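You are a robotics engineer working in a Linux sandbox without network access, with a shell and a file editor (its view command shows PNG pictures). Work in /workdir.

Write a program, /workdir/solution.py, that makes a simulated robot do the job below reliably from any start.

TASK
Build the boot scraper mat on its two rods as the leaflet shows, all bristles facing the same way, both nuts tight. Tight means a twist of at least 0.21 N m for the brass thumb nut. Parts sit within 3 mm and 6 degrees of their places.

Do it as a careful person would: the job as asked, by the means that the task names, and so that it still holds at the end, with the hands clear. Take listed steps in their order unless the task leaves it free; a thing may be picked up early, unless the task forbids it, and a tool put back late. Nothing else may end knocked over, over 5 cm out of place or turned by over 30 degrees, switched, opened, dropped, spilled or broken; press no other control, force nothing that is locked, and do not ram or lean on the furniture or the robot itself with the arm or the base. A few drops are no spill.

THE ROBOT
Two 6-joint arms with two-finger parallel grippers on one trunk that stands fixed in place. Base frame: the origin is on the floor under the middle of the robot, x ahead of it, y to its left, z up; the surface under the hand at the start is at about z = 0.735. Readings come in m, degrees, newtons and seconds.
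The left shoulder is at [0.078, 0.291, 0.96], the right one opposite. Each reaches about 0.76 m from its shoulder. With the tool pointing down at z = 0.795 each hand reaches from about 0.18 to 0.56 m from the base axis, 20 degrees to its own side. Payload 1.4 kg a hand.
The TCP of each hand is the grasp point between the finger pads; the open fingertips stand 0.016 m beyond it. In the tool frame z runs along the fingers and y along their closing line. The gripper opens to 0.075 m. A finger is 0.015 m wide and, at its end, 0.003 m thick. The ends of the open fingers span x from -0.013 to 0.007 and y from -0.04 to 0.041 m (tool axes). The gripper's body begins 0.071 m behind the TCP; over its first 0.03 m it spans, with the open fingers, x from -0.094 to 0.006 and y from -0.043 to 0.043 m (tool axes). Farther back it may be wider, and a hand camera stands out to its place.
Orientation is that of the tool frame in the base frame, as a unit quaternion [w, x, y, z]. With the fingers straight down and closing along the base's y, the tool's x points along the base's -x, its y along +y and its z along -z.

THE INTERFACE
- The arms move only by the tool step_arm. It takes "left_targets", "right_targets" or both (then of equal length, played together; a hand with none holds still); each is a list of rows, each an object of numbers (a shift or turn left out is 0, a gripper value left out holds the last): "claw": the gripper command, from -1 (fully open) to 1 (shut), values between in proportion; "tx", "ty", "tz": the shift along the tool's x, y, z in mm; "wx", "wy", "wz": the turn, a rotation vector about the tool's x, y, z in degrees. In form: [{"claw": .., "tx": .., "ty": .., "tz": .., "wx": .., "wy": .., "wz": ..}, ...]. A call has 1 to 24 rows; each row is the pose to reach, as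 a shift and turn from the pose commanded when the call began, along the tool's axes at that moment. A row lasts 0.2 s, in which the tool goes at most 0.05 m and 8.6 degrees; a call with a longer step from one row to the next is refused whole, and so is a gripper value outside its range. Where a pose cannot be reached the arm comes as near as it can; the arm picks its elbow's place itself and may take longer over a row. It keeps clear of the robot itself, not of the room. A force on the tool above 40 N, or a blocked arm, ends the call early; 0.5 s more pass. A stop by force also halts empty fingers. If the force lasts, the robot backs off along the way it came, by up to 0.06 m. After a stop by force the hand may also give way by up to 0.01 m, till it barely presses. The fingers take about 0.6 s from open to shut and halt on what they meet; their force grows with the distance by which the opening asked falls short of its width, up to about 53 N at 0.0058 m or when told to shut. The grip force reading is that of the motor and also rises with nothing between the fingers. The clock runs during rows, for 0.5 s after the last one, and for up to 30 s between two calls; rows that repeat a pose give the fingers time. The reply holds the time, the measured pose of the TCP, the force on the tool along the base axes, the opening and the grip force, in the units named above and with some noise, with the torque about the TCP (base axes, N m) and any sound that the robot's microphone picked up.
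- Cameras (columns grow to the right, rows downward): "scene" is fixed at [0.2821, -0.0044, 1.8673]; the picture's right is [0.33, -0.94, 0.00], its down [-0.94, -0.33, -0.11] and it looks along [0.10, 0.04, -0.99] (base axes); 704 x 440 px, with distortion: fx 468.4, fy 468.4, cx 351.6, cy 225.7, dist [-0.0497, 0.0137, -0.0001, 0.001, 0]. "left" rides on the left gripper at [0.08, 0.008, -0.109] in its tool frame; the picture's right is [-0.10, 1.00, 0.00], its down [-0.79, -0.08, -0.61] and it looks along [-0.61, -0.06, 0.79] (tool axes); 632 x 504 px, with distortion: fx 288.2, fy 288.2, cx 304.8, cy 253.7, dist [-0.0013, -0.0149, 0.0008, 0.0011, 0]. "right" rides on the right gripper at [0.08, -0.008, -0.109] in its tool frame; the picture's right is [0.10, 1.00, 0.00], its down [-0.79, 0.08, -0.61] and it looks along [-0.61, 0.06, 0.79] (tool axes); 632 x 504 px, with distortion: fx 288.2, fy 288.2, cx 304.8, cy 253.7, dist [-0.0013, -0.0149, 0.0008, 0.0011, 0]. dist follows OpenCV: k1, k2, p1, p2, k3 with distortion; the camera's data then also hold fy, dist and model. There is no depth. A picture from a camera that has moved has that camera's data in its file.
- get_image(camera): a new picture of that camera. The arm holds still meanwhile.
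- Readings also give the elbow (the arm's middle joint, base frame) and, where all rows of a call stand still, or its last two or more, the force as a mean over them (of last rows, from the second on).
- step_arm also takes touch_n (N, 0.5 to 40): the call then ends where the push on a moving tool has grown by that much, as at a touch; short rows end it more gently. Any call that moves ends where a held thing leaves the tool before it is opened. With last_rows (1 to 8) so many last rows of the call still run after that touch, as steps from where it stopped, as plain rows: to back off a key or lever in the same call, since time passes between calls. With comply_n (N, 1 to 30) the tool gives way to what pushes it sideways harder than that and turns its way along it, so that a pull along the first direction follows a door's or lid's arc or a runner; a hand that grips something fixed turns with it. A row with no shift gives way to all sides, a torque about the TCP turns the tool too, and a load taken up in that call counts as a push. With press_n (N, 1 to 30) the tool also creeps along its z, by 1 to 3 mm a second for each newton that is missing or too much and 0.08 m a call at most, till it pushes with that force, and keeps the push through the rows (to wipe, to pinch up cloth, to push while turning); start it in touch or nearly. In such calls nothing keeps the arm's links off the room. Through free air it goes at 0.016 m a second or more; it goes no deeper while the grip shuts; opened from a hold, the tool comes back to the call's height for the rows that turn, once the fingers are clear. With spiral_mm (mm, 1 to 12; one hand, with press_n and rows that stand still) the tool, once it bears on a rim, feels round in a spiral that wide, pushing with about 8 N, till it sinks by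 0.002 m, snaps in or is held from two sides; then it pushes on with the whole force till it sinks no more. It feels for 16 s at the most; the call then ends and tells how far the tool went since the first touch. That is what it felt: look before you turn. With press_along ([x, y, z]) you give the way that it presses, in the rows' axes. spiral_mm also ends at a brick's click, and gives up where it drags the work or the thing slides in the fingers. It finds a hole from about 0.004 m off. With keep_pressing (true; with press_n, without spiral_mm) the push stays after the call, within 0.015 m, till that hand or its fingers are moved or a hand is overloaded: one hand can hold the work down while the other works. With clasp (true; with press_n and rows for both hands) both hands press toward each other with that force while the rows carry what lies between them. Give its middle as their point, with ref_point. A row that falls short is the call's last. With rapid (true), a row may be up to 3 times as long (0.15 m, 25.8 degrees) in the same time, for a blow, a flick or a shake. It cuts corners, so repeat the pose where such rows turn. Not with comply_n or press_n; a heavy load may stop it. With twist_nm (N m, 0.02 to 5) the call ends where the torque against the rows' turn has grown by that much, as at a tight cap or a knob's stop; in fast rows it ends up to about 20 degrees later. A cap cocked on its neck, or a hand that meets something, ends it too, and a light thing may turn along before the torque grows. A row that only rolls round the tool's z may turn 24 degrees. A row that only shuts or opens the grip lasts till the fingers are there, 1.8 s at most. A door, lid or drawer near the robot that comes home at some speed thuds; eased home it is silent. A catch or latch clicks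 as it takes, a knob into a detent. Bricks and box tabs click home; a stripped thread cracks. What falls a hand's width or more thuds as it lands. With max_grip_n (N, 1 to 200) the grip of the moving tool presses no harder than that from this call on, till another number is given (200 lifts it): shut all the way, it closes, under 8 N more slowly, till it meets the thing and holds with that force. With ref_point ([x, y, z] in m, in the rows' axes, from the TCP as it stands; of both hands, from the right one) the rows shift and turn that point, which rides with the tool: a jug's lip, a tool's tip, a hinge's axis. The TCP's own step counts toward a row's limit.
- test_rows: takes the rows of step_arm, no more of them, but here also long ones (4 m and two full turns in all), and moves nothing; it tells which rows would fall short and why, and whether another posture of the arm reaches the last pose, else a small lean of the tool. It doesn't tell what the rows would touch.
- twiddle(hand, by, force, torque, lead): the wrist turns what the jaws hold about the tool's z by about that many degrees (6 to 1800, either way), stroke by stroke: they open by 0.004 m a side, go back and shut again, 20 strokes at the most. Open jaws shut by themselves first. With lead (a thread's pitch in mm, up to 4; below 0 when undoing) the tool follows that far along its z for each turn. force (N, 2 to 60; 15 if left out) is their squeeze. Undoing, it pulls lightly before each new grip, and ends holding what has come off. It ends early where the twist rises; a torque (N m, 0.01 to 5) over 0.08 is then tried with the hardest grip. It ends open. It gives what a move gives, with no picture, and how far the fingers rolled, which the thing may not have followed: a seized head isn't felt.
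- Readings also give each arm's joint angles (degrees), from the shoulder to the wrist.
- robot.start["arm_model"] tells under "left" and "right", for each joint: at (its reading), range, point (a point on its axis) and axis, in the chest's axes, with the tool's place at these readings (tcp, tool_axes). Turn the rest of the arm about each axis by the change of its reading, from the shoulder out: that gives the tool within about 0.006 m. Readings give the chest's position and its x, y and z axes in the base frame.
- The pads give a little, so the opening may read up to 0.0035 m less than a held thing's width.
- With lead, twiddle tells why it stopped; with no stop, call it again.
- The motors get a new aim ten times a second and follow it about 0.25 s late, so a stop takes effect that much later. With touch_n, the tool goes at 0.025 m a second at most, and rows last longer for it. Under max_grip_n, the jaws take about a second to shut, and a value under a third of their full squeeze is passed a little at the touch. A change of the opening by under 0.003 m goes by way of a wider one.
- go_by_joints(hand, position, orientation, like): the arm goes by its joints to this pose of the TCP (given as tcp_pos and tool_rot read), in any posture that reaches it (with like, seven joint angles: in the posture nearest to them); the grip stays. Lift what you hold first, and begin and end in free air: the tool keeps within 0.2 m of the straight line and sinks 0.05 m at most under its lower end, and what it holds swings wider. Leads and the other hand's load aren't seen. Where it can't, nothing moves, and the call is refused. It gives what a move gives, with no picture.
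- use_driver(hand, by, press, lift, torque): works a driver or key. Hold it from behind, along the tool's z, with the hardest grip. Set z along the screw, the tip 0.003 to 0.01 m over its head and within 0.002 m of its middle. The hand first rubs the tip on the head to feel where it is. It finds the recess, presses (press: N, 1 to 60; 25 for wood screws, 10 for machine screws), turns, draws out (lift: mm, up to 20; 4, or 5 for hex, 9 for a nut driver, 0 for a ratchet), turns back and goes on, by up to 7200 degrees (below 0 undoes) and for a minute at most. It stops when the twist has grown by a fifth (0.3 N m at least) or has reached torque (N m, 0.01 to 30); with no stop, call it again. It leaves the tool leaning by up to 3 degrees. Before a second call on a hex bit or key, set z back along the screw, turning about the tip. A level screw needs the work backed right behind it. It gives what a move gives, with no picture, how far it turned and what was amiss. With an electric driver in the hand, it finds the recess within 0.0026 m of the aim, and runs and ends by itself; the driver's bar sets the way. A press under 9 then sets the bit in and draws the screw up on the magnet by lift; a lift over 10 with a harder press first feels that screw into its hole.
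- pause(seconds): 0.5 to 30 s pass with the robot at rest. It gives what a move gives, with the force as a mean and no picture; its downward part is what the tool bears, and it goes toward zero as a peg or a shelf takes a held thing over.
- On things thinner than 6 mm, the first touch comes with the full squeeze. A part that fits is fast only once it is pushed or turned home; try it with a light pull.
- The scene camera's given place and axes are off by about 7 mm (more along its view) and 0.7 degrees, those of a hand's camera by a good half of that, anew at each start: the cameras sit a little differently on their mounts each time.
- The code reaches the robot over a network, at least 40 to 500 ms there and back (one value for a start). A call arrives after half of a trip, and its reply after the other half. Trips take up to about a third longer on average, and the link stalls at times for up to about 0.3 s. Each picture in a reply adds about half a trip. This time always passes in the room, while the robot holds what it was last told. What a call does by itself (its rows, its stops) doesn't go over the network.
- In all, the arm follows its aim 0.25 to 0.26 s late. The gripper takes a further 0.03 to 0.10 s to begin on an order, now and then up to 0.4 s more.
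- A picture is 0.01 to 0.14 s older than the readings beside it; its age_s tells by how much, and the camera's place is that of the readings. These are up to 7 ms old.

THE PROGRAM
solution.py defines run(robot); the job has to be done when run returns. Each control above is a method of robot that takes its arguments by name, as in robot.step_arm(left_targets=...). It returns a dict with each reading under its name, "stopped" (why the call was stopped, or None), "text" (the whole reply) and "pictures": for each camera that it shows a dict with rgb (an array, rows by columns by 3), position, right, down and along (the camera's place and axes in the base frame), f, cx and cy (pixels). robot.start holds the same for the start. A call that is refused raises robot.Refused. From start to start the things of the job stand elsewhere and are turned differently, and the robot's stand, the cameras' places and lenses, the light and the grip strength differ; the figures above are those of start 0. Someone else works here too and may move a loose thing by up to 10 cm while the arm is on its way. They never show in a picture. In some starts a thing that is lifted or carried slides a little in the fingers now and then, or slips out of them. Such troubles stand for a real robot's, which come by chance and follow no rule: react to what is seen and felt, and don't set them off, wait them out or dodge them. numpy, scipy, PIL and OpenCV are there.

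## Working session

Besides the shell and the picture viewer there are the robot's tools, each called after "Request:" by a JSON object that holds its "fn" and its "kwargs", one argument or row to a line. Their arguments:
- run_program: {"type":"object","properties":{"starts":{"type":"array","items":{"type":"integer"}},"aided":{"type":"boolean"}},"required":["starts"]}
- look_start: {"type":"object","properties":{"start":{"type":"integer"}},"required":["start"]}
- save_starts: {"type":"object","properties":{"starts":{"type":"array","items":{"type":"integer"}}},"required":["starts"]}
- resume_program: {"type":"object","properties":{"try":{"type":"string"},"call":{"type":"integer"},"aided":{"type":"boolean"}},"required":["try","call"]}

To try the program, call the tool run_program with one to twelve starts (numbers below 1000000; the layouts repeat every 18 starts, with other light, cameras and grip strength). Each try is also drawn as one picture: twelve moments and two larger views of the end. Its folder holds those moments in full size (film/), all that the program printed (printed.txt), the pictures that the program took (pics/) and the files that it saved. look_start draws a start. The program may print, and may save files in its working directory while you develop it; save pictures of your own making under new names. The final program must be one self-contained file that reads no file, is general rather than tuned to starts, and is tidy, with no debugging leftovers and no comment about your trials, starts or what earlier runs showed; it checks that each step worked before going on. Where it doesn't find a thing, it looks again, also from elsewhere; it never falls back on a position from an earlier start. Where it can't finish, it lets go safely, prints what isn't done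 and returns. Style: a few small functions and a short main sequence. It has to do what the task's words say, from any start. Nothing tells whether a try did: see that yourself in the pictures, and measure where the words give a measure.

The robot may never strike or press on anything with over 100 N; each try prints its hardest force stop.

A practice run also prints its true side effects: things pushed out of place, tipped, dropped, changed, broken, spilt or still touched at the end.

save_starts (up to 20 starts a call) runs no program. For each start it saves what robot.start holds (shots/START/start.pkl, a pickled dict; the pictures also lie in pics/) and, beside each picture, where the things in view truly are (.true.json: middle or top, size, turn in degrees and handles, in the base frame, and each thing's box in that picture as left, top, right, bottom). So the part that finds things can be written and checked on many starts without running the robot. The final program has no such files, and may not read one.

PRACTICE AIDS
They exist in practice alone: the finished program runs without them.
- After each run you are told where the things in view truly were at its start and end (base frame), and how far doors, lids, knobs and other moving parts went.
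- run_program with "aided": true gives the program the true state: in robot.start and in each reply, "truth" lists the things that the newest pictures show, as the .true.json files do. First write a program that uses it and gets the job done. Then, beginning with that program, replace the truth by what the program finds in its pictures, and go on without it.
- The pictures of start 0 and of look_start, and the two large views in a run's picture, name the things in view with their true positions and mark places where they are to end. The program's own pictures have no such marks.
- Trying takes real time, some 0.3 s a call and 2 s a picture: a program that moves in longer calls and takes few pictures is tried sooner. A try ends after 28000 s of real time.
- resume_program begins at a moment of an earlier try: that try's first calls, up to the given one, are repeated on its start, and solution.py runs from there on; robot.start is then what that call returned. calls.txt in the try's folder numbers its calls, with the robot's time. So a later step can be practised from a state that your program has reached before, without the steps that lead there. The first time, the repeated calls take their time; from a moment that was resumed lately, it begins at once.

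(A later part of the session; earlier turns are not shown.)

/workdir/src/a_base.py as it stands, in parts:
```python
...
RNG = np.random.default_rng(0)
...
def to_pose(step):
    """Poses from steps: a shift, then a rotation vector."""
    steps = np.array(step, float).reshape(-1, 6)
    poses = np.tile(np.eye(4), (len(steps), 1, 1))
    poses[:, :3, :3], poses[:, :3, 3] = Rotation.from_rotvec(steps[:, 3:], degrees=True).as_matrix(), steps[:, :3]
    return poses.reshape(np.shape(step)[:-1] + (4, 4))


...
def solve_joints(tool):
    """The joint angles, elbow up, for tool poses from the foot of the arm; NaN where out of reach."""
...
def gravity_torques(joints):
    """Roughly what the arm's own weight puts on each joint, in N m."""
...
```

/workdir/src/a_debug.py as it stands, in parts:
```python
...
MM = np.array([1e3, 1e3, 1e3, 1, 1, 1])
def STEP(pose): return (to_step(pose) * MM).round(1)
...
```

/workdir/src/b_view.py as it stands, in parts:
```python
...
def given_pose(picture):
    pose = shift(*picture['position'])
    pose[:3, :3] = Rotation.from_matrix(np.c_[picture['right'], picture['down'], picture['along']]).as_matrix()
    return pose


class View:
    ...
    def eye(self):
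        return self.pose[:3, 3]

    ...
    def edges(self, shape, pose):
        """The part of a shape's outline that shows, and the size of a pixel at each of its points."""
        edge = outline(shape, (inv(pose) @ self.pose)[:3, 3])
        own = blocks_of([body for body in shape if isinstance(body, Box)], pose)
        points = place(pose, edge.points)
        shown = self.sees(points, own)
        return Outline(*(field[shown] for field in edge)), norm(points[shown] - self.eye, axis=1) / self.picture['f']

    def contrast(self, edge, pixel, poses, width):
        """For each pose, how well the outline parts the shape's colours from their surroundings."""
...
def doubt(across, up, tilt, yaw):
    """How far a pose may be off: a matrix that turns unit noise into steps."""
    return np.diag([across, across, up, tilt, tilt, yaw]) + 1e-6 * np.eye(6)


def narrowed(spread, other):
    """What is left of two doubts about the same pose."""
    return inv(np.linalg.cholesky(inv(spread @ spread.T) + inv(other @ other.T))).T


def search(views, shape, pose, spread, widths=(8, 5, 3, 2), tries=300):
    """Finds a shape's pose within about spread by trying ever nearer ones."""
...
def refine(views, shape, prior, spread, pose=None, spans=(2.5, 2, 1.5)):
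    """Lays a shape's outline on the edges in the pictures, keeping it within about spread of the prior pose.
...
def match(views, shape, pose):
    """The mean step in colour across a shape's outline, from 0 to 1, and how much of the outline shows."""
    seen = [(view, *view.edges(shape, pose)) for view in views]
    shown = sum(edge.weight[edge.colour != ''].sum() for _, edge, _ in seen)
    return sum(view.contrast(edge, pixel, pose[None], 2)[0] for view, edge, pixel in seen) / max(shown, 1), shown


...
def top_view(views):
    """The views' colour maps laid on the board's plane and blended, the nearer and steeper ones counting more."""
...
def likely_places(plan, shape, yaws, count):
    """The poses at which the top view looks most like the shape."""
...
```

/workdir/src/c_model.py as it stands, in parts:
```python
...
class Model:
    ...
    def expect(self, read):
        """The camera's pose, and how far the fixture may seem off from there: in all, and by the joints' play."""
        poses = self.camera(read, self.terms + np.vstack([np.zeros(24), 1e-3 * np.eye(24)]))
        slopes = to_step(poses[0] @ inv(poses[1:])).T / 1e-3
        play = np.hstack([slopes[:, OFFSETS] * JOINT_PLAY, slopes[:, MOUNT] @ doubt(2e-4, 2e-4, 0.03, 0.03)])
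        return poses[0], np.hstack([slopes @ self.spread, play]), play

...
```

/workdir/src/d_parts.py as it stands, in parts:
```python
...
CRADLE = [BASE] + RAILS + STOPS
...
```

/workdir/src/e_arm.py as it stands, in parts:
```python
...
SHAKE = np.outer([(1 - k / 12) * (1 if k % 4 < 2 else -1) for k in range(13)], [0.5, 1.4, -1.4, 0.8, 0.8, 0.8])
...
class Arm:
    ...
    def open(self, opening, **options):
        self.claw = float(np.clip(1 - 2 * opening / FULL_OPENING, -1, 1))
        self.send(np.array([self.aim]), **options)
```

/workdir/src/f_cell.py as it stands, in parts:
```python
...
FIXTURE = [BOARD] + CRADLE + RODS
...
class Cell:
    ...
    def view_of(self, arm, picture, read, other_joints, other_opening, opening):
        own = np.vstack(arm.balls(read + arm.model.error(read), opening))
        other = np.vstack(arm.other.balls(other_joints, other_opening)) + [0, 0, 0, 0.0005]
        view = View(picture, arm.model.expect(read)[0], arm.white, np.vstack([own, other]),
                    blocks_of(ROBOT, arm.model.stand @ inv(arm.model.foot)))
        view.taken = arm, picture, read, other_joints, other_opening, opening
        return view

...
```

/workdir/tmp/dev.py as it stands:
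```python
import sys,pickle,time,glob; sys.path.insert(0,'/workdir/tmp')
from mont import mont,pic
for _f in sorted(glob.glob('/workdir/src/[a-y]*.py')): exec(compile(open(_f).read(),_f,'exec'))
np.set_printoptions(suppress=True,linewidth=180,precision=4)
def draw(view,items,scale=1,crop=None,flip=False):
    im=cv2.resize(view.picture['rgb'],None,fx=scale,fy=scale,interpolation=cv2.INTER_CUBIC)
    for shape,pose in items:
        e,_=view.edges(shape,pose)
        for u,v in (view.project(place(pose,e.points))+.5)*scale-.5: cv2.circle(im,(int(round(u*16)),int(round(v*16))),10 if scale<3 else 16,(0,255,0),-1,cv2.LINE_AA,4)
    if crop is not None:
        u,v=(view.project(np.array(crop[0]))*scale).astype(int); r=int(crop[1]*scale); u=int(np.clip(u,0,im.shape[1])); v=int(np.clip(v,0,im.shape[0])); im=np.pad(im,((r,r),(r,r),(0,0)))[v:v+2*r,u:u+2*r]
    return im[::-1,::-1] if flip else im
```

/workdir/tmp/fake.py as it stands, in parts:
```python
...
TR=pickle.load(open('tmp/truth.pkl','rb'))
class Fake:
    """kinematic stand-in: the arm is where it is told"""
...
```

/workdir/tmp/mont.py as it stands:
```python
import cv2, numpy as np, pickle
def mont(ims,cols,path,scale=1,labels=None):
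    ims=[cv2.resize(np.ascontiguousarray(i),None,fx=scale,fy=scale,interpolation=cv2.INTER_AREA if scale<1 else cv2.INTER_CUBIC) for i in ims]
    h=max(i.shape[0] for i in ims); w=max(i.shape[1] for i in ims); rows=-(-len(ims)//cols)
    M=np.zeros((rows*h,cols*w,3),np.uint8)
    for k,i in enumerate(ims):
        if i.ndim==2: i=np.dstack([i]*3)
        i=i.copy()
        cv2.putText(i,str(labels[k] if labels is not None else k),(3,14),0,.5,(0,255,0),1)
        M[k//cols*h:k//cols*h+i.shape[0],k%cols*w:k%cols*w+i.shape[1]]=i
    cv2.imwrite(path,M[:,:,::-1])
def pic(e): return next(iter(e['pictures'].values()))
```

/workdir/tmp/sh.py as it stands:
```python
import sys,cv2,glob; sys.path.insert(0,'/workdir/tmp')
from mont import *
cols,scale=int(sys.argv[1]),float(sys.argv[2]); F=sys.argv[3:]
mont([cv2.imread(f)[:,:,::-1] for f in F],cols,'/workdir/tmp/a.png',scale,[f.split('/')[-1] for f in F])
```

```bash
cd /workdir && for s in 4 17; do echo == $s; grep -E "fix|mount" runs/008_start$s/debug.txt | grep -v show | head -34 | cut -c1-230; done; python3 tmp/sh.py 4 0.5 $(ls runs/008_start4/v0*fi*.jpg | head -12)
```

```text
== 4
[4 3s c2] fixture left [(0.77, array([ 20.8, -72.6,  -6.1,   0.3,   1.7,   1.8])), (0.26, array([  65.8, -315.8,  -14.1,    1. ,    2.9,   -9.2])), (0.19, array([ -11.6, -342. ,  -12.3,   -1.9,    3.6,   20.2]))]
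[6 6s c3] fixture right [(0.51, array([  23.3, -116.3,  -13.1,   -0.5,    2.2,    0.4])), (0.15, array([  35. , -404.1,   14.7,    5.4,    2. ,  -14.9])), (0.21, array([  20.5, -377.7,   -8.1,   -1.2,    0.8,   -0.1]))]
[9 14s c3] fix left 0.8 [ 5.9 -0.5  3.  -0.2  0.1  0.5]
[11 16s c3] fix left 0.81 [ 2.2 -0.2  2.3 -0.2 -0.   0.2]
[13 19s c4] fix left 0.68 [-3.7  3.9 -3.3  0.2  0.4 -0.1]
[15 21s c4] fix left 0.55 [-1.9  0.3 -0.3  0.1  0.2 -0. ]
[17 25s c4] fix left 0.8 [-1.6 -0.6 -1.4  0.1  0.1 -0.2]
[19 28s c4] fix left 0.78 [-0.3 -3.   1.6 -0.3  0.  -0. ]
[19 28s c5] mount 0.82 [-2.5  1.8  6.1] [-1.5  1.9  6.8]
[23 38s c5] fix right 0.48 [-18.9  15.4 -10.3  -0.    3.1  -0.8]
[25 40s c5] fix right 0.5 [-0.8  0.9  1.3  0.3 -0.  -0.4]
[27 42s c6] fix right 0.43 [ 0.5 -3.1 -0.6 -0.2 -0.1 -0.1]
[29 44s c6] fix right 0.45 [-0.   0.3  0.1  0.   0.  -0. ]
[31 48s c6] fix right 0.37 [-1.   1.3 -0.6  0.1  0.4 -0.2]
[33 50s c6] fix right 0.59 [ 5.9  0.6  2.2 -0.1 -0.9 -0.5]
[33 50s c7] mount 0.91 [ 1.7 -1.   1.2] [10.5  2.5 -2.4]
[33 50s c7] fix left 0.79 [-1.9 -0.6 -1.1  0.   0.2 -0.2]
[33 50s c7] fix right 0.52 [ 8.6 -0.1  5.2 -0.2 -1.   0.1]
[33 50s c7] fix left 0.81 [ 0.5 -0.3  1.  -0.2 -0.   0.2]
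[33 50s c7] fix left 0.81 [ 1.4 -0.4  1.9 -0.2 -0.1  0.2]
[33 50s c8] fix left 0.72 [-0.8  3.3 -3.3  0.3  0.2  0. ]
[33 50s c8] fix left 0.5 [-2.3  3.4 -4.6  0.3  0.4  0.1]
[33 50s c8] fix left 0.82 [-1.6  0.  -1.4  0.2  0.1 -0.2]
[33 50s c8] fix left 0.79 [-0.3 -1.9  0.9 -0.2  0.  -0. ]
[33 50s c8] fix right 0.5 [-3.2 -0.3 -2.5 -0.   0.6 -0.2]
[33 50s c8] fix right 0.52 [-1.4  3.4 -0.1  0.3  0.2  0.1]
[33 50s c8] fix right 0.37 [ 1.2 -1.8 -0.1 -0.1 -0.  -0.3]
[33 50s c8] fix right 0.38 [ 0.1 -0.3 -0.1 -0.  -0.  -0. ]
[33 50s c9] fix right 0.35 [-0.4  0.1 -0.7 -0.   0.3 -0.3]
[33 50s c9] fix right 0.63 [ 3.8  1.3  2.4  0.1 -0.6 -0.3]
[39 78s c20] fix left 0.67 [-0.8 -1.4 -1.4  0.1  0.3 -0.2]
[47 99s c21] fix left 0.83 [-1.3 -1.2  0.1 -0.2  0.1 -0.1]
[48 99s c21] fix right 0.17 [ 0.9  0.9  1.9  0.3 -0.2  0.1]
[59 126s c22] fix right 0.41 [ 5.   9.3  3.5  1.1 -1.2 -0.5]
== 17
[4 3s c2] fixture left [(0.73, array([119.9,   3.7, -13.5,  -0.5,   1.9,  -1.8])), (0.35, array([122.1, -23.5, -16.1,   1.5,   1.8,   0.7])), (0.45, array([114.1,  -2.5,  -7.6,   0.7,   3.4,  -0.9]))]
[6 6s c3] fixture right [(0.69, array([104.6,  17.6, -19.4,  -1.1,   2.6,   0.8])), (0.19, array([ -31.3, -296.5,  -19.6,   -1. ,   -2.8,    3.6])), (0.17, array([ -60.2, -217.7,   10.4,    0.7,   -1.5,    7.9]))]
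[9 14s c3] fix left 0.78 [-9.5 -3.2 -1.3 -0.1 -0.1  0.3]
[11 17s c3] fix left 0.76 [ 0.6  0.8  0.  -0.2  0.1  0.3]
[13 19s c4] fix left 0.8 [-1.7  5.  -2.2  0.5 -0.   0.2]
[15 22s c4] fix left 0.8 [-4.6  3.  -4.4  0.2  0.4 -0.1]
[17 25s c4] fix left 0.7 [-0.4 -0.3 -0.  -0.1  0.1  0.1]
[19 27s c4] fix left 0.79 [-0.  -0.7  1.6 -0.2 -0.1  0. ]
[19 27s c5] mount 0.86 [ 0.2 -2.1 -8.7] [ 0.3 -1.8 -8. ]
[23 39s c5] fix right 0.88 [-3.9  1.9 -5.7  1.   0.6  0.6]
[25 41s c6] fix right 0.45 [-1.9 -2.3  1.   0.  -0.1  0.2]
[27 44s c6] fix right 0.77 [-5.1  0.1 -1.2  0.1  0.3  0.2]
[29 46s c6] fix right 0.78 [-5.   2.7 -2.1  0.4  0.5 -0.1]
[31 50s c7] fix right 0.77 [ 1.4  3.  -0.   0.3  0.1 -0.2]
[33 52s c7] fix right 0.83 [-0.1  3.2  0.5  0.4  0.   0. ]
[33 52s c7] mount 0.87 [-4.6  0.3  3.1] [-3.9  2.8  2.7]
[33 52s c7] fix left 0.73 [-2.  -1.7 -1.   0.   0.2 -0.2]
[33 52s c8] fix right 0.7 [-2.1 -0.  -2.  -0.1  0.2  0.1]
[33 52s c8] fix left 0.78 [-0.7 -3.3  0.7 -0.3  0.  -0.1]
[33 52s c8] fix left 0.76 [ 0.6  0.9  0.3 -0.1 -0.   0.2]
[33 52s c8] fix left 0.79 [ 0.7  1.1 -0.2  0.1 -0.1  0.1]
[33 52s c8] fix left 0.8 [-2.1  2.1 -2.9  0.2  0.2 -0.1]
[33 52s c8] fix left 0.7 [-0.4  0.1 -0.5 -0.   0.1  0. ]
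[33 52s c9] fix left 0.77 [-0.1 -0.3  1.2 -0.1 -0.   0. ]
[33 52s c9] fix right 0.89 [ 0.7  2.2  0.3  0.2 -0.  -0. ]
[33 52s c9] fix right 0.81 [-0.1  6.7  1.   0.4 -0.   0.2]
[33 52s c9] fix right 0.77 [-2.  -0.8 -1.2 -0.1  0.1  0.2]
[33 52s c9] fix right 0.74 [-0.3 -0.2 -1.1 -0.   0.1  0. ]
[33 52s c9] fix right 0.81 [ 0.6  1.7 -0.7  0.2  0.1 -0.2]
[33 52s c9] fix right 0.84 [-0.4  2.4  0.1  0.3  0.1  0. ]
[39 81s c21] fix left 0.72 [ 1.  -0.3 -0.6  0.   0.3 -0. ]
```

View /workdir/tmp/a.png

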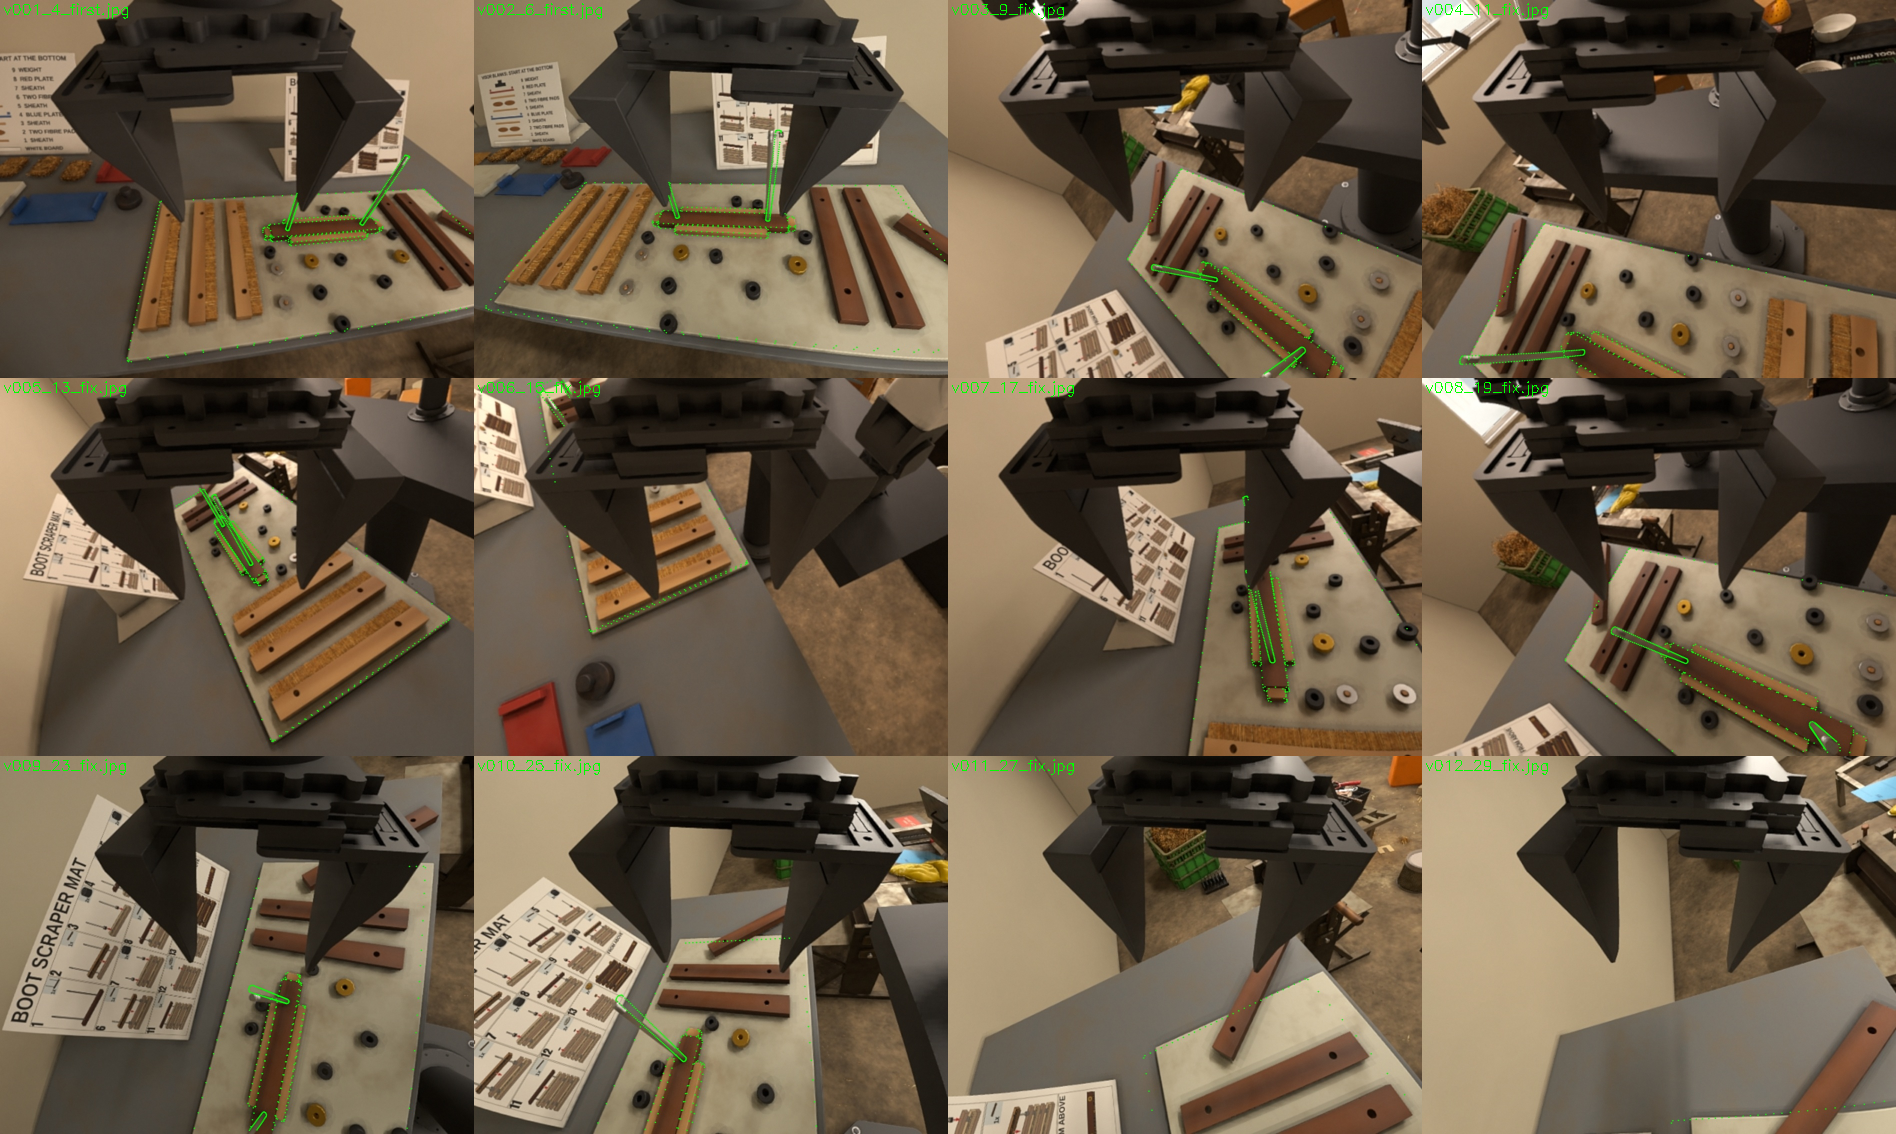

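```bash
cd /workdir && ls runs/008_start4/pics | head -8; cat runs/008_start4/pics/$(ls runs/008_start4/pics | grep json | head -1); cat tmp/mont.py; cat > tmp/t5.py <<'E'
from fake import *
import json
def load(f):
    p=json.load(open(f[:-4]+'.json')); p['rgb']=cv2.imread(f)[:,:,::-1].copy(); return p
start=pickle.load(open('shots/4/start.pkl','rb'))
robot=Fake(4); cell=Cell(robot); arm=cell.arms[1]
f=sorted(glob.glob('runs/008_start4/pics/*right.png'))
print(f[:3])
picture=pic(f[0][:-4]) if 0 else load(f[0])
read=solve_joints(inv(arm.model.foot)@given_pose(picture)@inv(arm.model.given_lens))
view=cell.view_of(arm,picture,read,arm.other.joints,.075,.075)
spread=arm.model.expect(read)[1]
print(norm(spread,axis=1)*MM)
g=likely_places(top_view([view]),CRADLE,np.arange(-12,13,3),3)[0]; print(STEP(g))
sp=narrowed(spread,doubt(.008,.01,10,3)); print(norm(sp,axis=1)*MM)
for k in range(10):
    t=time.time(); pose=search([view],FIXTURE,g,sp,(12,7,4,2)); fit=refine([view],FIXTURE,g,spread,pose)
    print(round(fit.support,2),np.round(match([view],FIXTURE,pose),2),np.round(match([view],FIXTURE,fit.pose),2),STEP(fit.pose),'%.2f'%(time.time()-t))
E
python3 tmp/t5.py
```

```text
000_left.json
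000_left.png
000_right.json
000_right.png
000_scene.json
000_scene.png
004_left.json
004_left.png
{"position": [0.2152, 0.1638, 1.1398], "right": [0.095, 0.9954, -0.007], "down": [0.7883, -0.0709, 0.6112], "along": [0.608, -0.0636, -0.7914], "f": 288.2, "cx": 304.8, "cy": 253.7, "fy": 288.2, "dist": [-0.0013, -0.0149, 0.0008, 0.0011, 0], "model": "radial", "age_s": 0.119}import cv2, numpy as np, pickle
def mont(ims,cols,path,scale=1,labels=None):
    ims=[cv2.resize(np.ascontiguousarray(i),None,fx=scale,fy=scale,interpolation=cv2.INTER_AREA if scale<1 else cv2.INTER_CUBIC) for i in ims]
    h=max(i.shape[0] for i in ims); w=max(i.shape[1] for i in ims); rows=-(-len(ims)//cols)
    M=np.zeros((rows*h,cols*w,3),np.uint8)
    for k,i in enumerate(ims):
        if i.ndim==2: i=np.dstack([i]*3)
        i=i.copy()
        cv2.putText(i,str(labels[k] if labels is not None else k),(3,14),0,.5,(0,255,0),1)
        M[k//cols*h:k//cols*h+i.shape[0],k%cols*w:k%cols*w+i.shape[1]]=i
    cv2.imwrite(path,M[:,:,::-1])
def pic(e): return next(iter(e['pictures'].values()))
['runs/008_start4/pics/000_right.png', 'runs/008_start4/pics/007_right.png', 'runs/008_start4/pics/028_right.png']
[37.2462 36.3491 14.969   2.5419  2.5732  3.7948]
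[  20. -115.    0.    0.    0.    0.]
[7.8034 7.7949 8.0643 1.9466 1.9222 2.3015]
0.5 [  0.41 196.  ] [  0.4 198.8] [  16.8 -134.8   -0.5    0.1    3.2    1.6] 0.27
0.45 [  0.41 227.8 ] [  0.39 228.8 ] [  24.2 -131.7   -9.9   -1.3    2.     0.6] 0.27
0.52 [  0.4 194. ] [  0.4 197. ] [  16.9 -134.1   -0.8   -0.1    3.3    1.4] 0.26
0.48 [  0.4 229.8] [  0.39 233.8 ] [  26.2 -132.4  -12.4   -1.6    1.8    0.5] 0.27
0.56 [  0.41 196.8 ] [  0.39 196.8 ] [  16.9 -135.4   -0.7   -0.1    3.9    1.1] 0.27
0.84 [  0.55 243.6 ] [  0.6 242.2] [  26.6 -112.4  -13.6   -3.8    1.6   -1.8] 0.27
0.47 [  0.43 191.  ] [  0.4 192.8] [  16.  -136.4    0.4    0.3    3.1    1.8] 0.28
0.5 [  0.41 194.8 ] [  0.39 198.8 ] [  16.7 -134.9   -0.4   -0.     3.4    1.5] 0.27
0.44 [  0.4 227.8] [  0.4 227.8] [  24.  -131.6   -9.6   -1.2    2.     0.7] 0.26
0.48 [  0.42 195.8 ] [  0.4 195.8] [  16.6 -135.2   -0.3    0.1    3.2    1.7] 0.27
```

```bash
cd /workdir && cat > tmp/t6.py <<'E'
from fake import *
import json,dev
def load(f):
    p=json.load(open(f[:-4]+'.json')); p['rgb']=cv2.imread(f)[:,:,::-1].copy(); return p
def search2(views, shape, pose, spread, widths, tries=300, lead=0, keep=12, rounds=3):
    best, scatter = lead*RNG.normal(size=spread.shape[1]), np.eye(spread.shape[1])
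    for width in widths:
        seen = [(view, *view.edges(shape, pose @ to_pose(spread @ best))) for view in views]
        for _ in range(rounds):
            steps = np.vstack([best, RNG.multivariate_normal(best, scatter, tries)])
            poses = pose @ to_pose(steps @ spread.T)
            scores = sum(view.contrast(edge, pixel, poses, width) for view, edge, pixel in seen) - 0.5 * (steps ** 2).sum(1)
            good = steps[np.argsort(-scores)[:tries // keep]]
            best, scatter = good[0], (good - good[0]).T @ (good - good[0]) / len(good) + 0.15 * scatter
    return pose @ to_pose(spread @ best)
cases=[]
for r in ('008_start4','008_start17','008_start0','006_start5','006_start7'):
    s=int(r.split('start')[1]); cell=Cell(Fake(s))
    for arm in cell.arms:
        picture=load(sorted(glob.glob(f'runs/{r}/pics/*{arm.name}.png'))[1])
        read=solve_joints(inv(arm.model.foot)@given_pose(picture)@inv(arm.model.given_lens))
        view=cell.view_of(arm,picture,read,arm.other.joints+[0,-10,0,0,0,0],.075,.075); spread=arm.model.expect(read)[1]
        gs=likely_places(top_view([view]),CRADLE,np.arange(-12,13,3),3)
        g=min(gs,key=lambda g:norm(g[:2,3]+[.45,0]-TR[s][:2]))
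        out=[]
        for widths,lead,d in (((12,7,4,2),0,(.008,.01,10,3)),((12,7,4,2),1,(.008,.01,10,3)),((24,14,8,4,2),0,(.008,.02,10,10)),((24,14,8,4,2),1,(.008,.02,10,10)),((16,10,6,4,2),1,(.006,.02,10,10))):
            sp=narrowed(spread,doubt(*d)); m=[]
            for k in range(8):
                fit=refine([view],FIXTURE,g,spread,search2([view],FIXTURE,g,sp,widths,lead=lead)); m.append(fit.support*match([view],FIXTURE,fit.pose)[0])
            out.append(m)
        out=np.array(out); print(r,arm.name,[g is x for x in gs].index(True),out.max().round(2),(out>.88*out.max()).sum(1),np.sort(out.ravel())[::5].round(2),flush=True)
E
python3 tmp/t6.py
```

```text
008_start4 left 0 0.53 [7 8 7 6 5] [0.2  0.4  0.52 0.52 0.53 0.53 0.53 0.53]
008_start4 right 0 0.51 [5 2 0 1 0] [0.17 0.23 0.24 0.25 0.27 0.3  0.41 0.51]
008_start17 left 0 0.51 [6 7 6 4 5] [0.18 0.27 0.35 0.5  0.51 0.51 0.51 0.51]
008_start17 right 0 0.49 [4 8 2 3 2] [0.13 0.29 0.32 0.4  0.42 0.46 0.47 0.47]
008_start0 left 0 0.56 [7 8 5 7 6] [0.38 0.45 0.55 0.55 0.55 0.55 0.56 0.56]
008_start0 right 0 0.48 [0 1 2 2 0] [0.06 0.18 0.23 0.26 0.26 0.27 0.31 0.47]
006_start5 left 0 0.48 [0 1 0 2 3] [0.06 0.07 0.08 0.12 0.15 0.22 0.25 0.47]
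006_start5 right 0 0.51 [5 4 3 3 5] [0.12 0.25 0.27 0.4  0.45 0.51 0.51 0.51]
006_start7 left 0 0.56 [8 8 4 6 7] [0.1  0.37 0.54 0.55 0.56 0.56 0.56 0.56]
006_start7 right 0 0.5 [7 7 0 1 6] [0.1  0.23 0.26 0.28 0.49 0.49 0.5  0.5 ]
```

```bash
cd /workdir && python3 tmp/sh.py 1 1 runs/008_start0/v*held.jpg; cp tmp/a.png tmp/b.png;  python3 tmp/sh.py 2 0.8 runs/008_start4/v*held.jpg runs/008_start4/v*lying.jpg; ls runs/008_start4/v*held.jpg
```

```text
runs/008_start4/v033_48_held.jpg
runs/008_start4/v036_60_held.jpg
runs/008_start4/v039_64_held.jpg
runs/008_start4/v042_69_held.jpg
runs/008_start4/v045_72_held.jpg
runs/008_start4/v048_79_held.jpg
```

View /workdir/tmp/b.png

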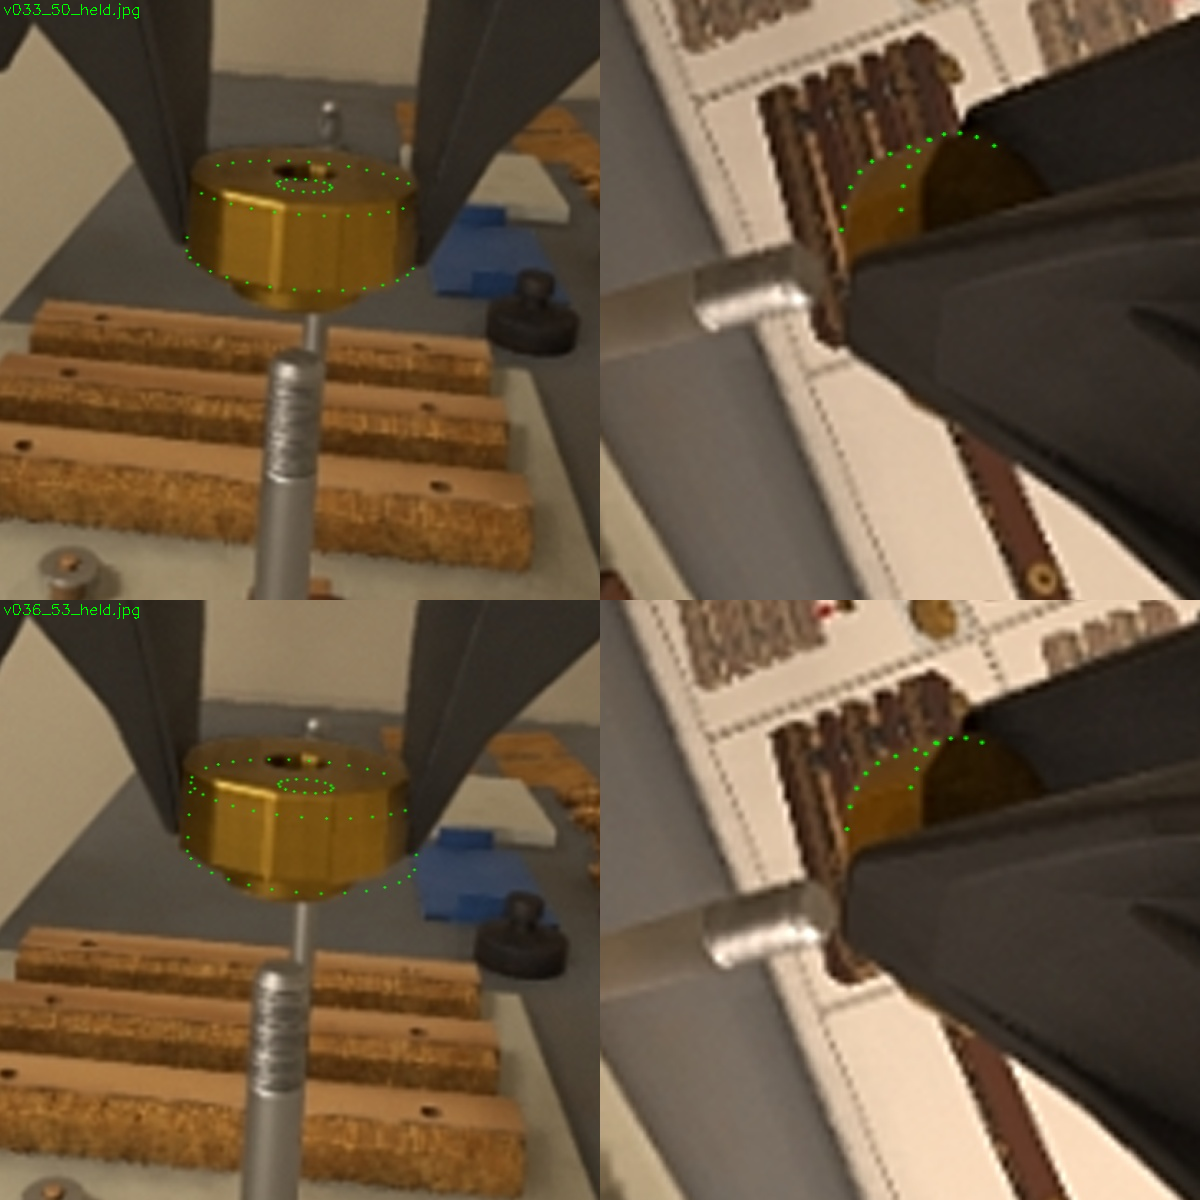

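View /workdir/tmp/a.png

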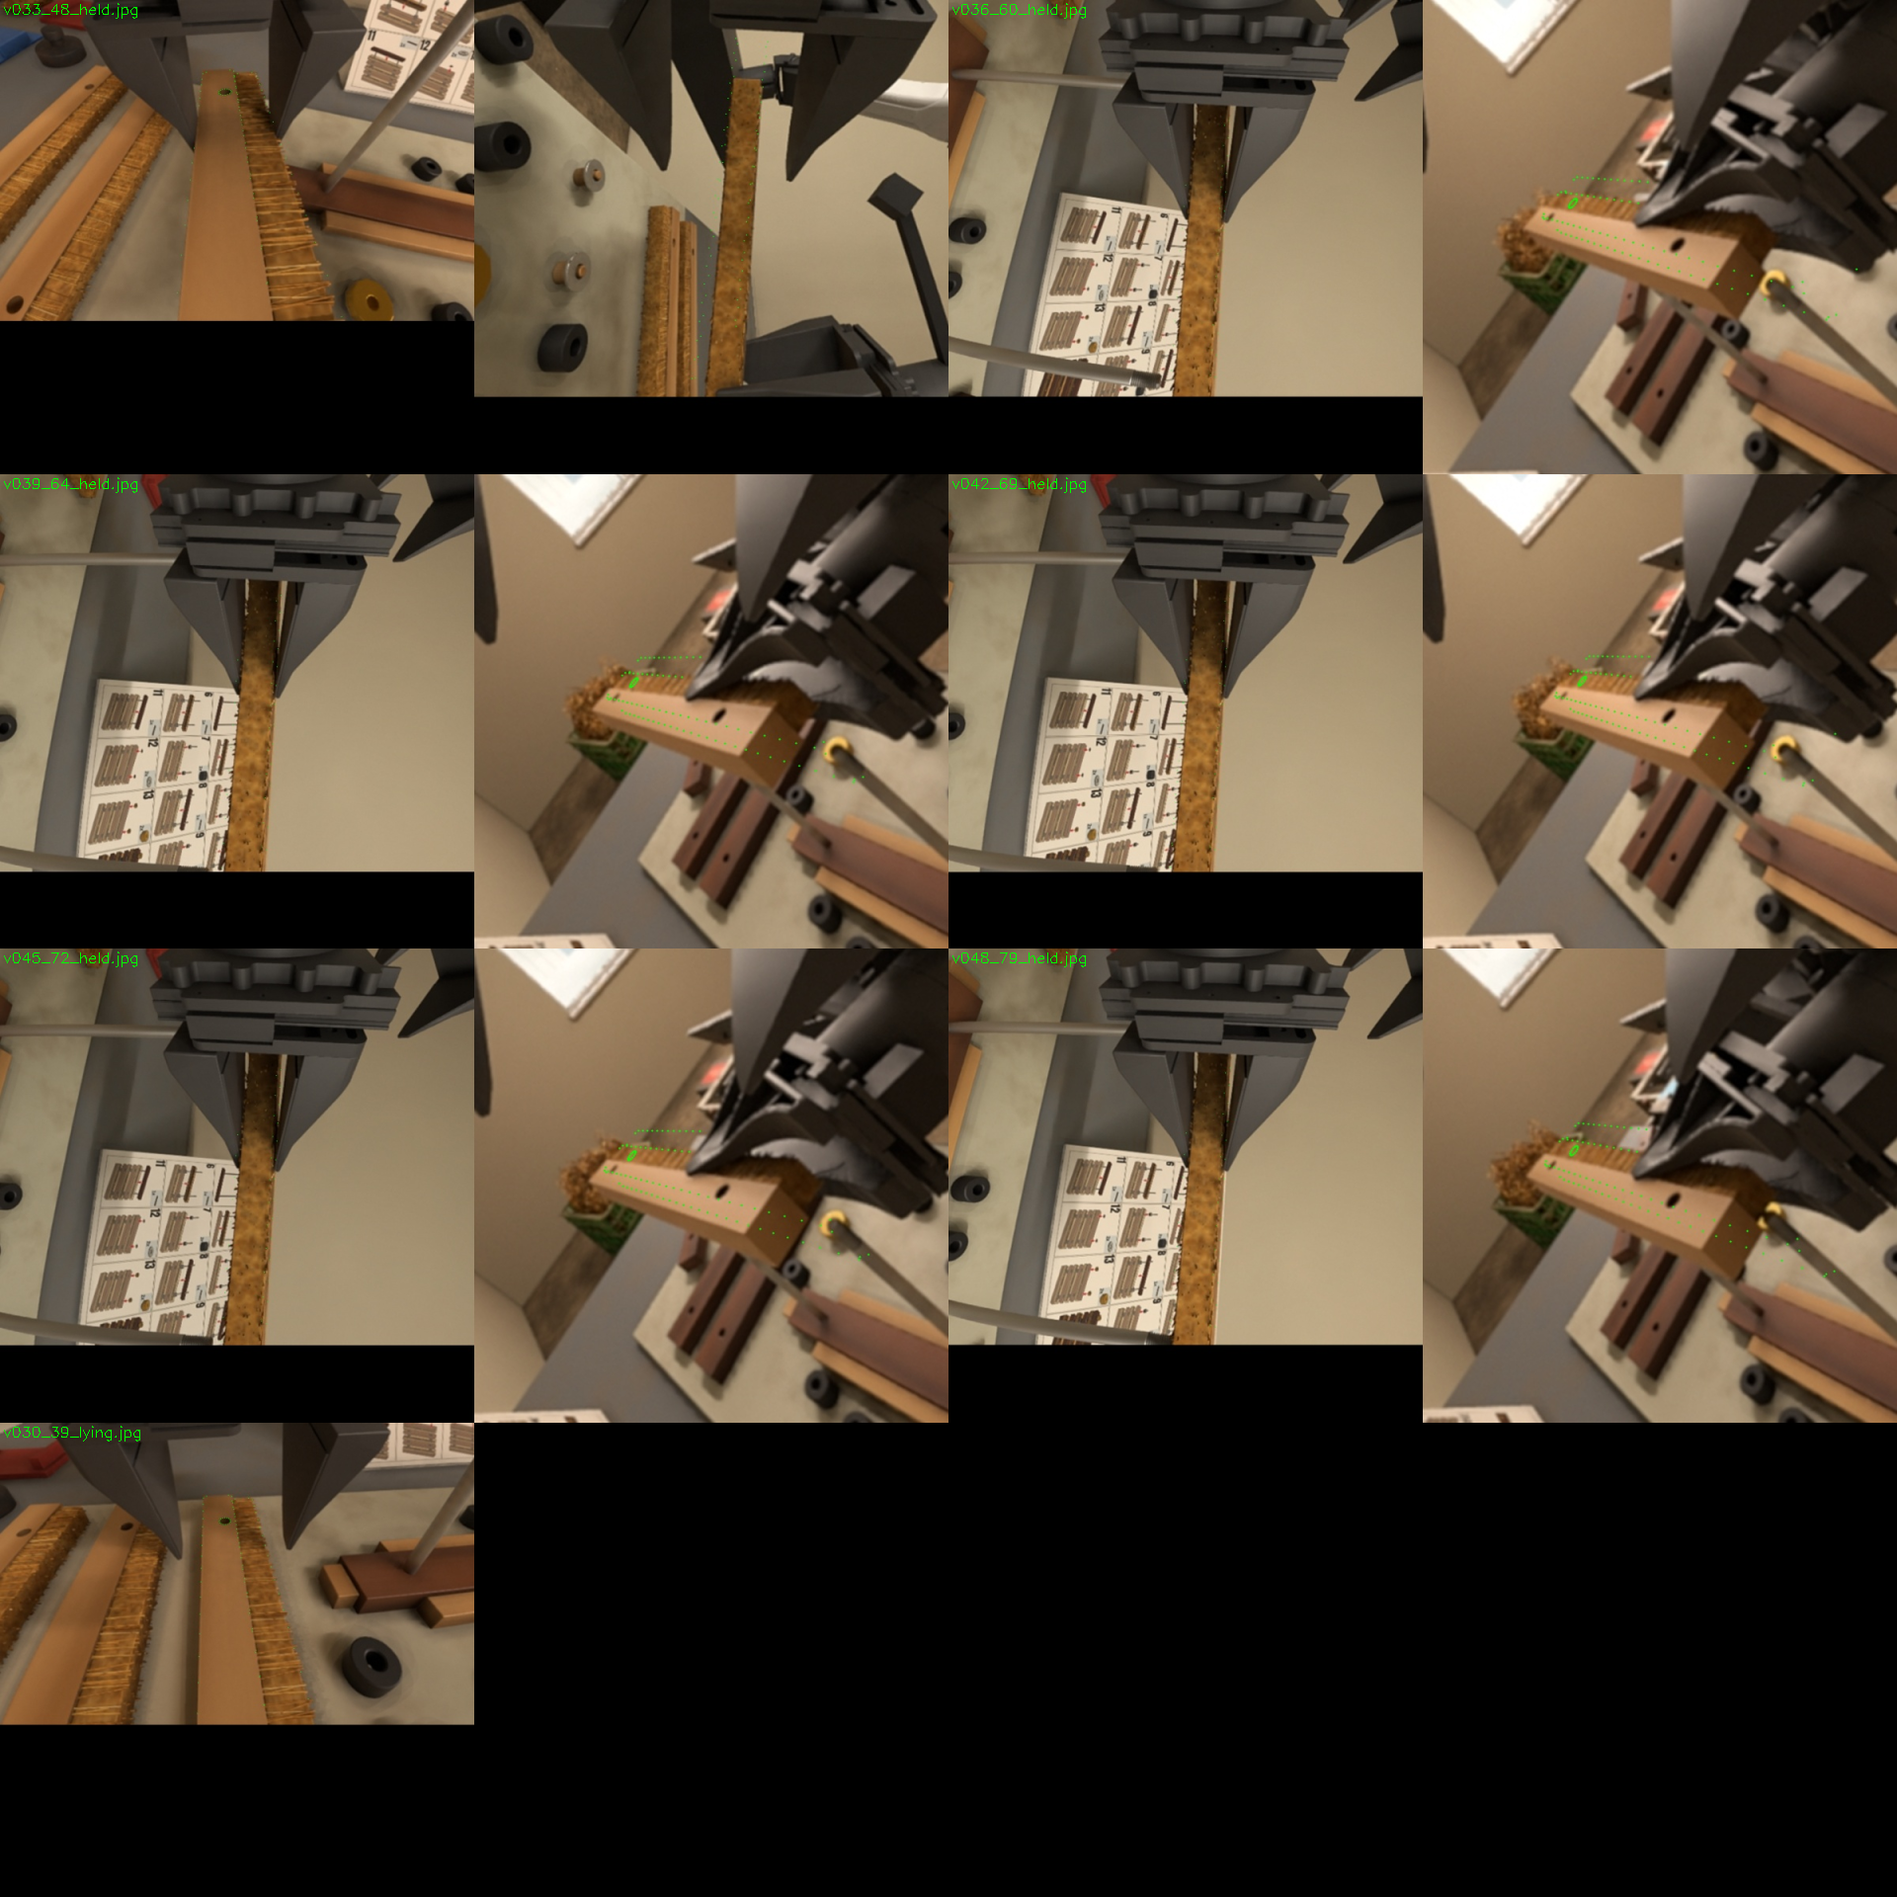

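```bash
cd /workdir && cat > tmp/t7.py <<'E'
from dev import *
def sends(r):
    f=open(f'runs/{r}/sends.pkl','rb'); out=[]
    while True:
        try: out.append(pickle.load(f))
        except EOFError: return out
if __name__=='__main__':
  for r in sys.argv[1:]:
    for name in ('left','right'):
        print(r,name); prev=None
        for c,n,batch,read,j,opt,rep,load in sends(r):
            if n!=name: continue
            path=np.vstack([prev[None],batch]) if prev is not None else batch
            d=np.diff(path,axis=0); last=np.array([next((x for x in d[::-1,k] if abs(x)>1e-6),0) for k in range(6)]) if len(d) else np.zeros(6)
            shake=len(batch)>=13 and np.allclose(batch[-13:]-batch[-1],SHAKE*(batch[-13,0]-batch[-1,0])/.5,atol=1e-6) and abs(batch[-13,0]-batch[-1,0])>.01
            if len(batch)>1: print('%3d %s'%(c,'S' if shake else ' '),' '.join('%6.2f'%x for x in read-batch[-1]),'  dir',' '.join('%5.1f'%x for x in last),' g',gravity_torques(read)[1:5].round(1),load or '')
            prev=batch[-1]
E
python3 tmp/t7.py 008_start4
```

```text
008_start4 left
  1    -0.02   0.18   0.21  -0.08  -0.18   0.06   dir   0.0  -4.9  -0.0  -0.0   0.0   0.0  g [5.  4.9 0.3 0. ] 
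  3    -0.04  -0.06   0.06  -0.10   0.06  -0.04   dir  -0.0   0.2   0.2  -0.1  -0.2   0.2  g [5.  4.9 0.4 0. ] 
  8     0.24   0.15  -0.85   0.98  -0.34  -0.29   dir  -1.5   1.0  -1.2  -1.0   0.6   5.5  g [ 8.1  5.3  0.9 -0.1] 
 10     0.17   0.30  -0.31   0.30   0.13   0.06   dir   1.4  -5.2   8.6  -0.5  -3.6   5.5  g [5.2 5.4 0.6 0. ] 
 12    -0.22   0.05  -0.62   0.48   0.37  -0.03   dir   4.1   2.3  -2.9   0.8  -0.3  -0.0  g [8.6 5.2 0.5 0.1] 
 14     0.10   0.49  -0.36   0.07  -0.56  -0.06   dir   1.4  -4.7   6.2  -0.3   4.1   1.5  g [ 4.7  5.2  0.3 -0.1] 
 16    -0.10  -1.67   2.58  -1.31   0.47   0.02   dir  -2.6   3.8  -5.4   0.5  -1.4  -5.3  g [10.4  5.   0.7 -0. ] 
 18    -0.05  -0.41   0.64  -0.01   0.20  -0.49   dir  -2.2  -0.1   0.5  -0.8  -0.1   4.6  g [10.7  5.2  0.7  0. ] 
 20    -0.19   0.31  -0.11  -0.41   0.04   0.15   dir   3.3  -2.5   2.5   0.1   0.1  -3.7  g [ 2.4  5.2  0.7 -0. ] 
 21    -0.17   0.37  -0.10  -0.57   0.05   0.48   dir   3.3  -2.5   2.5   0.1   0.1  -3.7  g [ 1.7  5.2  0.7 -0. ] 
 37    -0.01  -0.80   0.91   0.16  -0.43   0.38   dir  -3.1   3.8  -1.8  -1.4   0.2  -1.1  g [11.1  5.3  0.4 -0. ] 
 38 S  -0.01   0.19   0.34  -0.07   0.03   0.08   dir   0.0   0.1  -0.1   0.1   0.1   0.1  g [11.4  5.1  0.4 -0. ] 
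 40 S   0.01  -0.20  -0.22  -0.04  -0.07  -0.10   dir   0.0   0.1  -0.1   0.0   0.0   0.0  g [11.4  5.   0.4 -0. ] 
 42     0.04   1.46   0.01  -0.19  -0.07  -0.02   dir  -0.0  -0.6  -0.9   1.5   0.0   0.0  g [11.2  5.2  0.4 -0. ] bristle bar
 43     0.16   1.35  -0.38  -0.68   0.79   0.58   dir  -0.4  -1.2   0.7   2.7  -2.5  -6.2  g [10.7  5.1  0.3  0. ] bristle bar
 52    -0.11   0.71   0.30  -0.55   0.14  -0.32   dir   0.1  -0.4  -1.1   1.5  -0.0   0.1  g [10.4  5.2  0.3  0. ] 
 54     0.45   0.20  -0.07  -0.85  -0.44   0.04   dir   5.7  -6.2   3.4   1.0   0.3   3.9  g [1.7 5.2 0.7 0. ] 
 57     0.24  -0.87   0.27   0.12   0.36  -0.76   dir  -2.1   2.0  -1.7  -0.8  -2.1   4.4  g [8.7 5.5 0.8 0.3] 
008_start4 right
  2    -0.25   0.31   0.46  -0.30   0.23  -0.20   dir  -0.0  -5.0   0.0  -0.0   0.0   0.1  g [ 5.5  5.2  0.3 -0. ] 
  5    -0.25  -0.04  -0.02   0.00   0.12  -0.01   dir  -0.3   0.3   0.5  -0.3   0.2  -0.2  g [ 5.5  5.2  0.3 -0. ] 
  7     0.30   0.19  -0.35  -0.21  -0.42   0.54   dir  -8.1  -3.4   1.6  -0.0   0.0  -3.6  g [ 1.7  5.2  0.7 -0. ] 
 22    -0.07  -0.54   0.06   0.51  -0.68  -0.33   dir   3.1   4.5  -3.4   0.1   2.4   7.5  g [ 8.3  5.2  0.3 -0.2] 
 24    -0.17   0.16  -0.16  -0.18   0.46  -0.19   dir   4.2  -5.7   5.5  -0.2  -7.1   4.9  g [4.4 5.2 0.4 0.1] 
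 26     0.06  -1.13   1.80  -0.44  -0.43   0.15   dir  -4.6   2.4  -2.3  -0.6   1.2  -1.2  g [7.5 5.3 0.5 0. ] 
 28     0.01  -1.05   1.34  -0.76  -0.67   0.30   dir  -4.4   3.0  -4.5   0.5   4.1  -6.6  g [ 9.7  5.3  0.6 -0.2] 
 30    -0.20  -0.86   0.84  -0.25   0.52  -0.32   dir   4.3   0.3  -0.4  -0.1  -1.2   1.0  g [10.2  5.3  0.7 -0.1] 
 32    -0.20   0.56  -0.51   0.18  -0.55  -0.09   dir   0.5  -3.0   4.5  -0.3   2.7   5.3  g [ 8.   5.3  0.5 -0.2] 
 35     0.53  -0.06  -0.01  -0.74  -0.19   0.92   dir  -3.9  -3.7   2.6   0.5  -2.1  -8.4  g [1.7 5.2 0.7 0. ] 
 45    -0.16  -0.42  -0.46   0.89  -0.68   0.34   dir   1.9   3.0   1.0  -6.3   1.3  -3.6  g [ 6.7  3.3  1.3 -0.1] 
 46 S   0.02  -0.18  -0.10   0.22  -0.17   0.16   dir   0.0   0.1  -0.1   0.1   0.1   0.1  g [ 6.9  2.   1.3 -0.1] 
 49 S  -0.11   0.33   0.04  -0.15   0.18  -0.06   dir   0.0   0.1  -0.1   0.0   0.0   0.0  g [ 7.8  2.7  1.3 -0.1] 
 55     0.35   0.00   0.96  -0.68   0.01   0.18   dir  -0.8   0.6  -1.4   1.9  -5.8   0.3  g [10.   4.8  1.1 -0. ] bristle bar
 56 S   0.13   0.37   0.13   0.53  -0.54   0.81   dir   0.0   0.1  -0.1   0.1   0.1   0.1  g [10.2  4.6  1.1 -0. ] bristle bar
 61 S  -0.06   0.49   0.17  -0.34   0.40  -0.26   dir   0.0   0.1  -0.1   0.1   0.1   0.1  g [10.3  4.9  1.1  0.1] bristle bar
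 62 S  -0.03  -0.26  -0.07  -0.39   0.05  -0.20   dir   0.0   0.1  -0.1   0.1   0.1   0.1  g [10.3  4.9  1.1  0.1] bristle bar
 65 S   0.03   0.19   0.16   0.79  -0.05   0.40   dir   0.0   0.1  -0.1   0.1   0.1   0.1  g [10.3  4.9  1.1  0.1] bristle bar
 66 S   0.17  -0.06   0.22  -1.37  -0.01  -0.86   dir   0.0   0.1  -0.1   0.1   0.1   0.1  g [10.3  4.9  1.1  0. ] bristle bar
 67 S  -0.06  -0.11  -0.18  -0.39   0.11  -0.36   dir   0.0   0.1  -0.1   0.1   0.1   0.1  g [10.3  4.9  1.1  0. ] bristle bar
 70 S   0.01   0.11   0.10  -0.47  -0.07  -0.28   dir   0.0   0.1  -0.1   0.1   0.1   0.1  g [10.3  4.8  1.1  0. ] bristle bar
 73 S   0.08  -0.31   0.09   1.14   0.05   0.91   dir   0.0   0.1  -0.1   0.1   0.1   0.1  g [10.3  4.9  1.1  0.1] bristle bar
 74 S  -0.06   0.36  -0.40  -0.30  -0.14  -0.21   dir   0.0   0.1  -0.1   0.1   0.1   0.1  g [10.4  4.9  1.1  0. ] bristle bar
 75 S  -0.11   0.04   0.36   0.69  -0.06   0.42   dir   0.0   0.1  -0.1   0.1   0.1   0.1  g [10.3  4.9  1.1  0.1] bristle bar
 77     0.01  -1.85  -0.08  -1.04  -0.05  -1.32   dir  -0.1   0.4   0.3   0.6  -0.0   0.3  g [10.4  4.8  1.1  0.1] bristle bar
```

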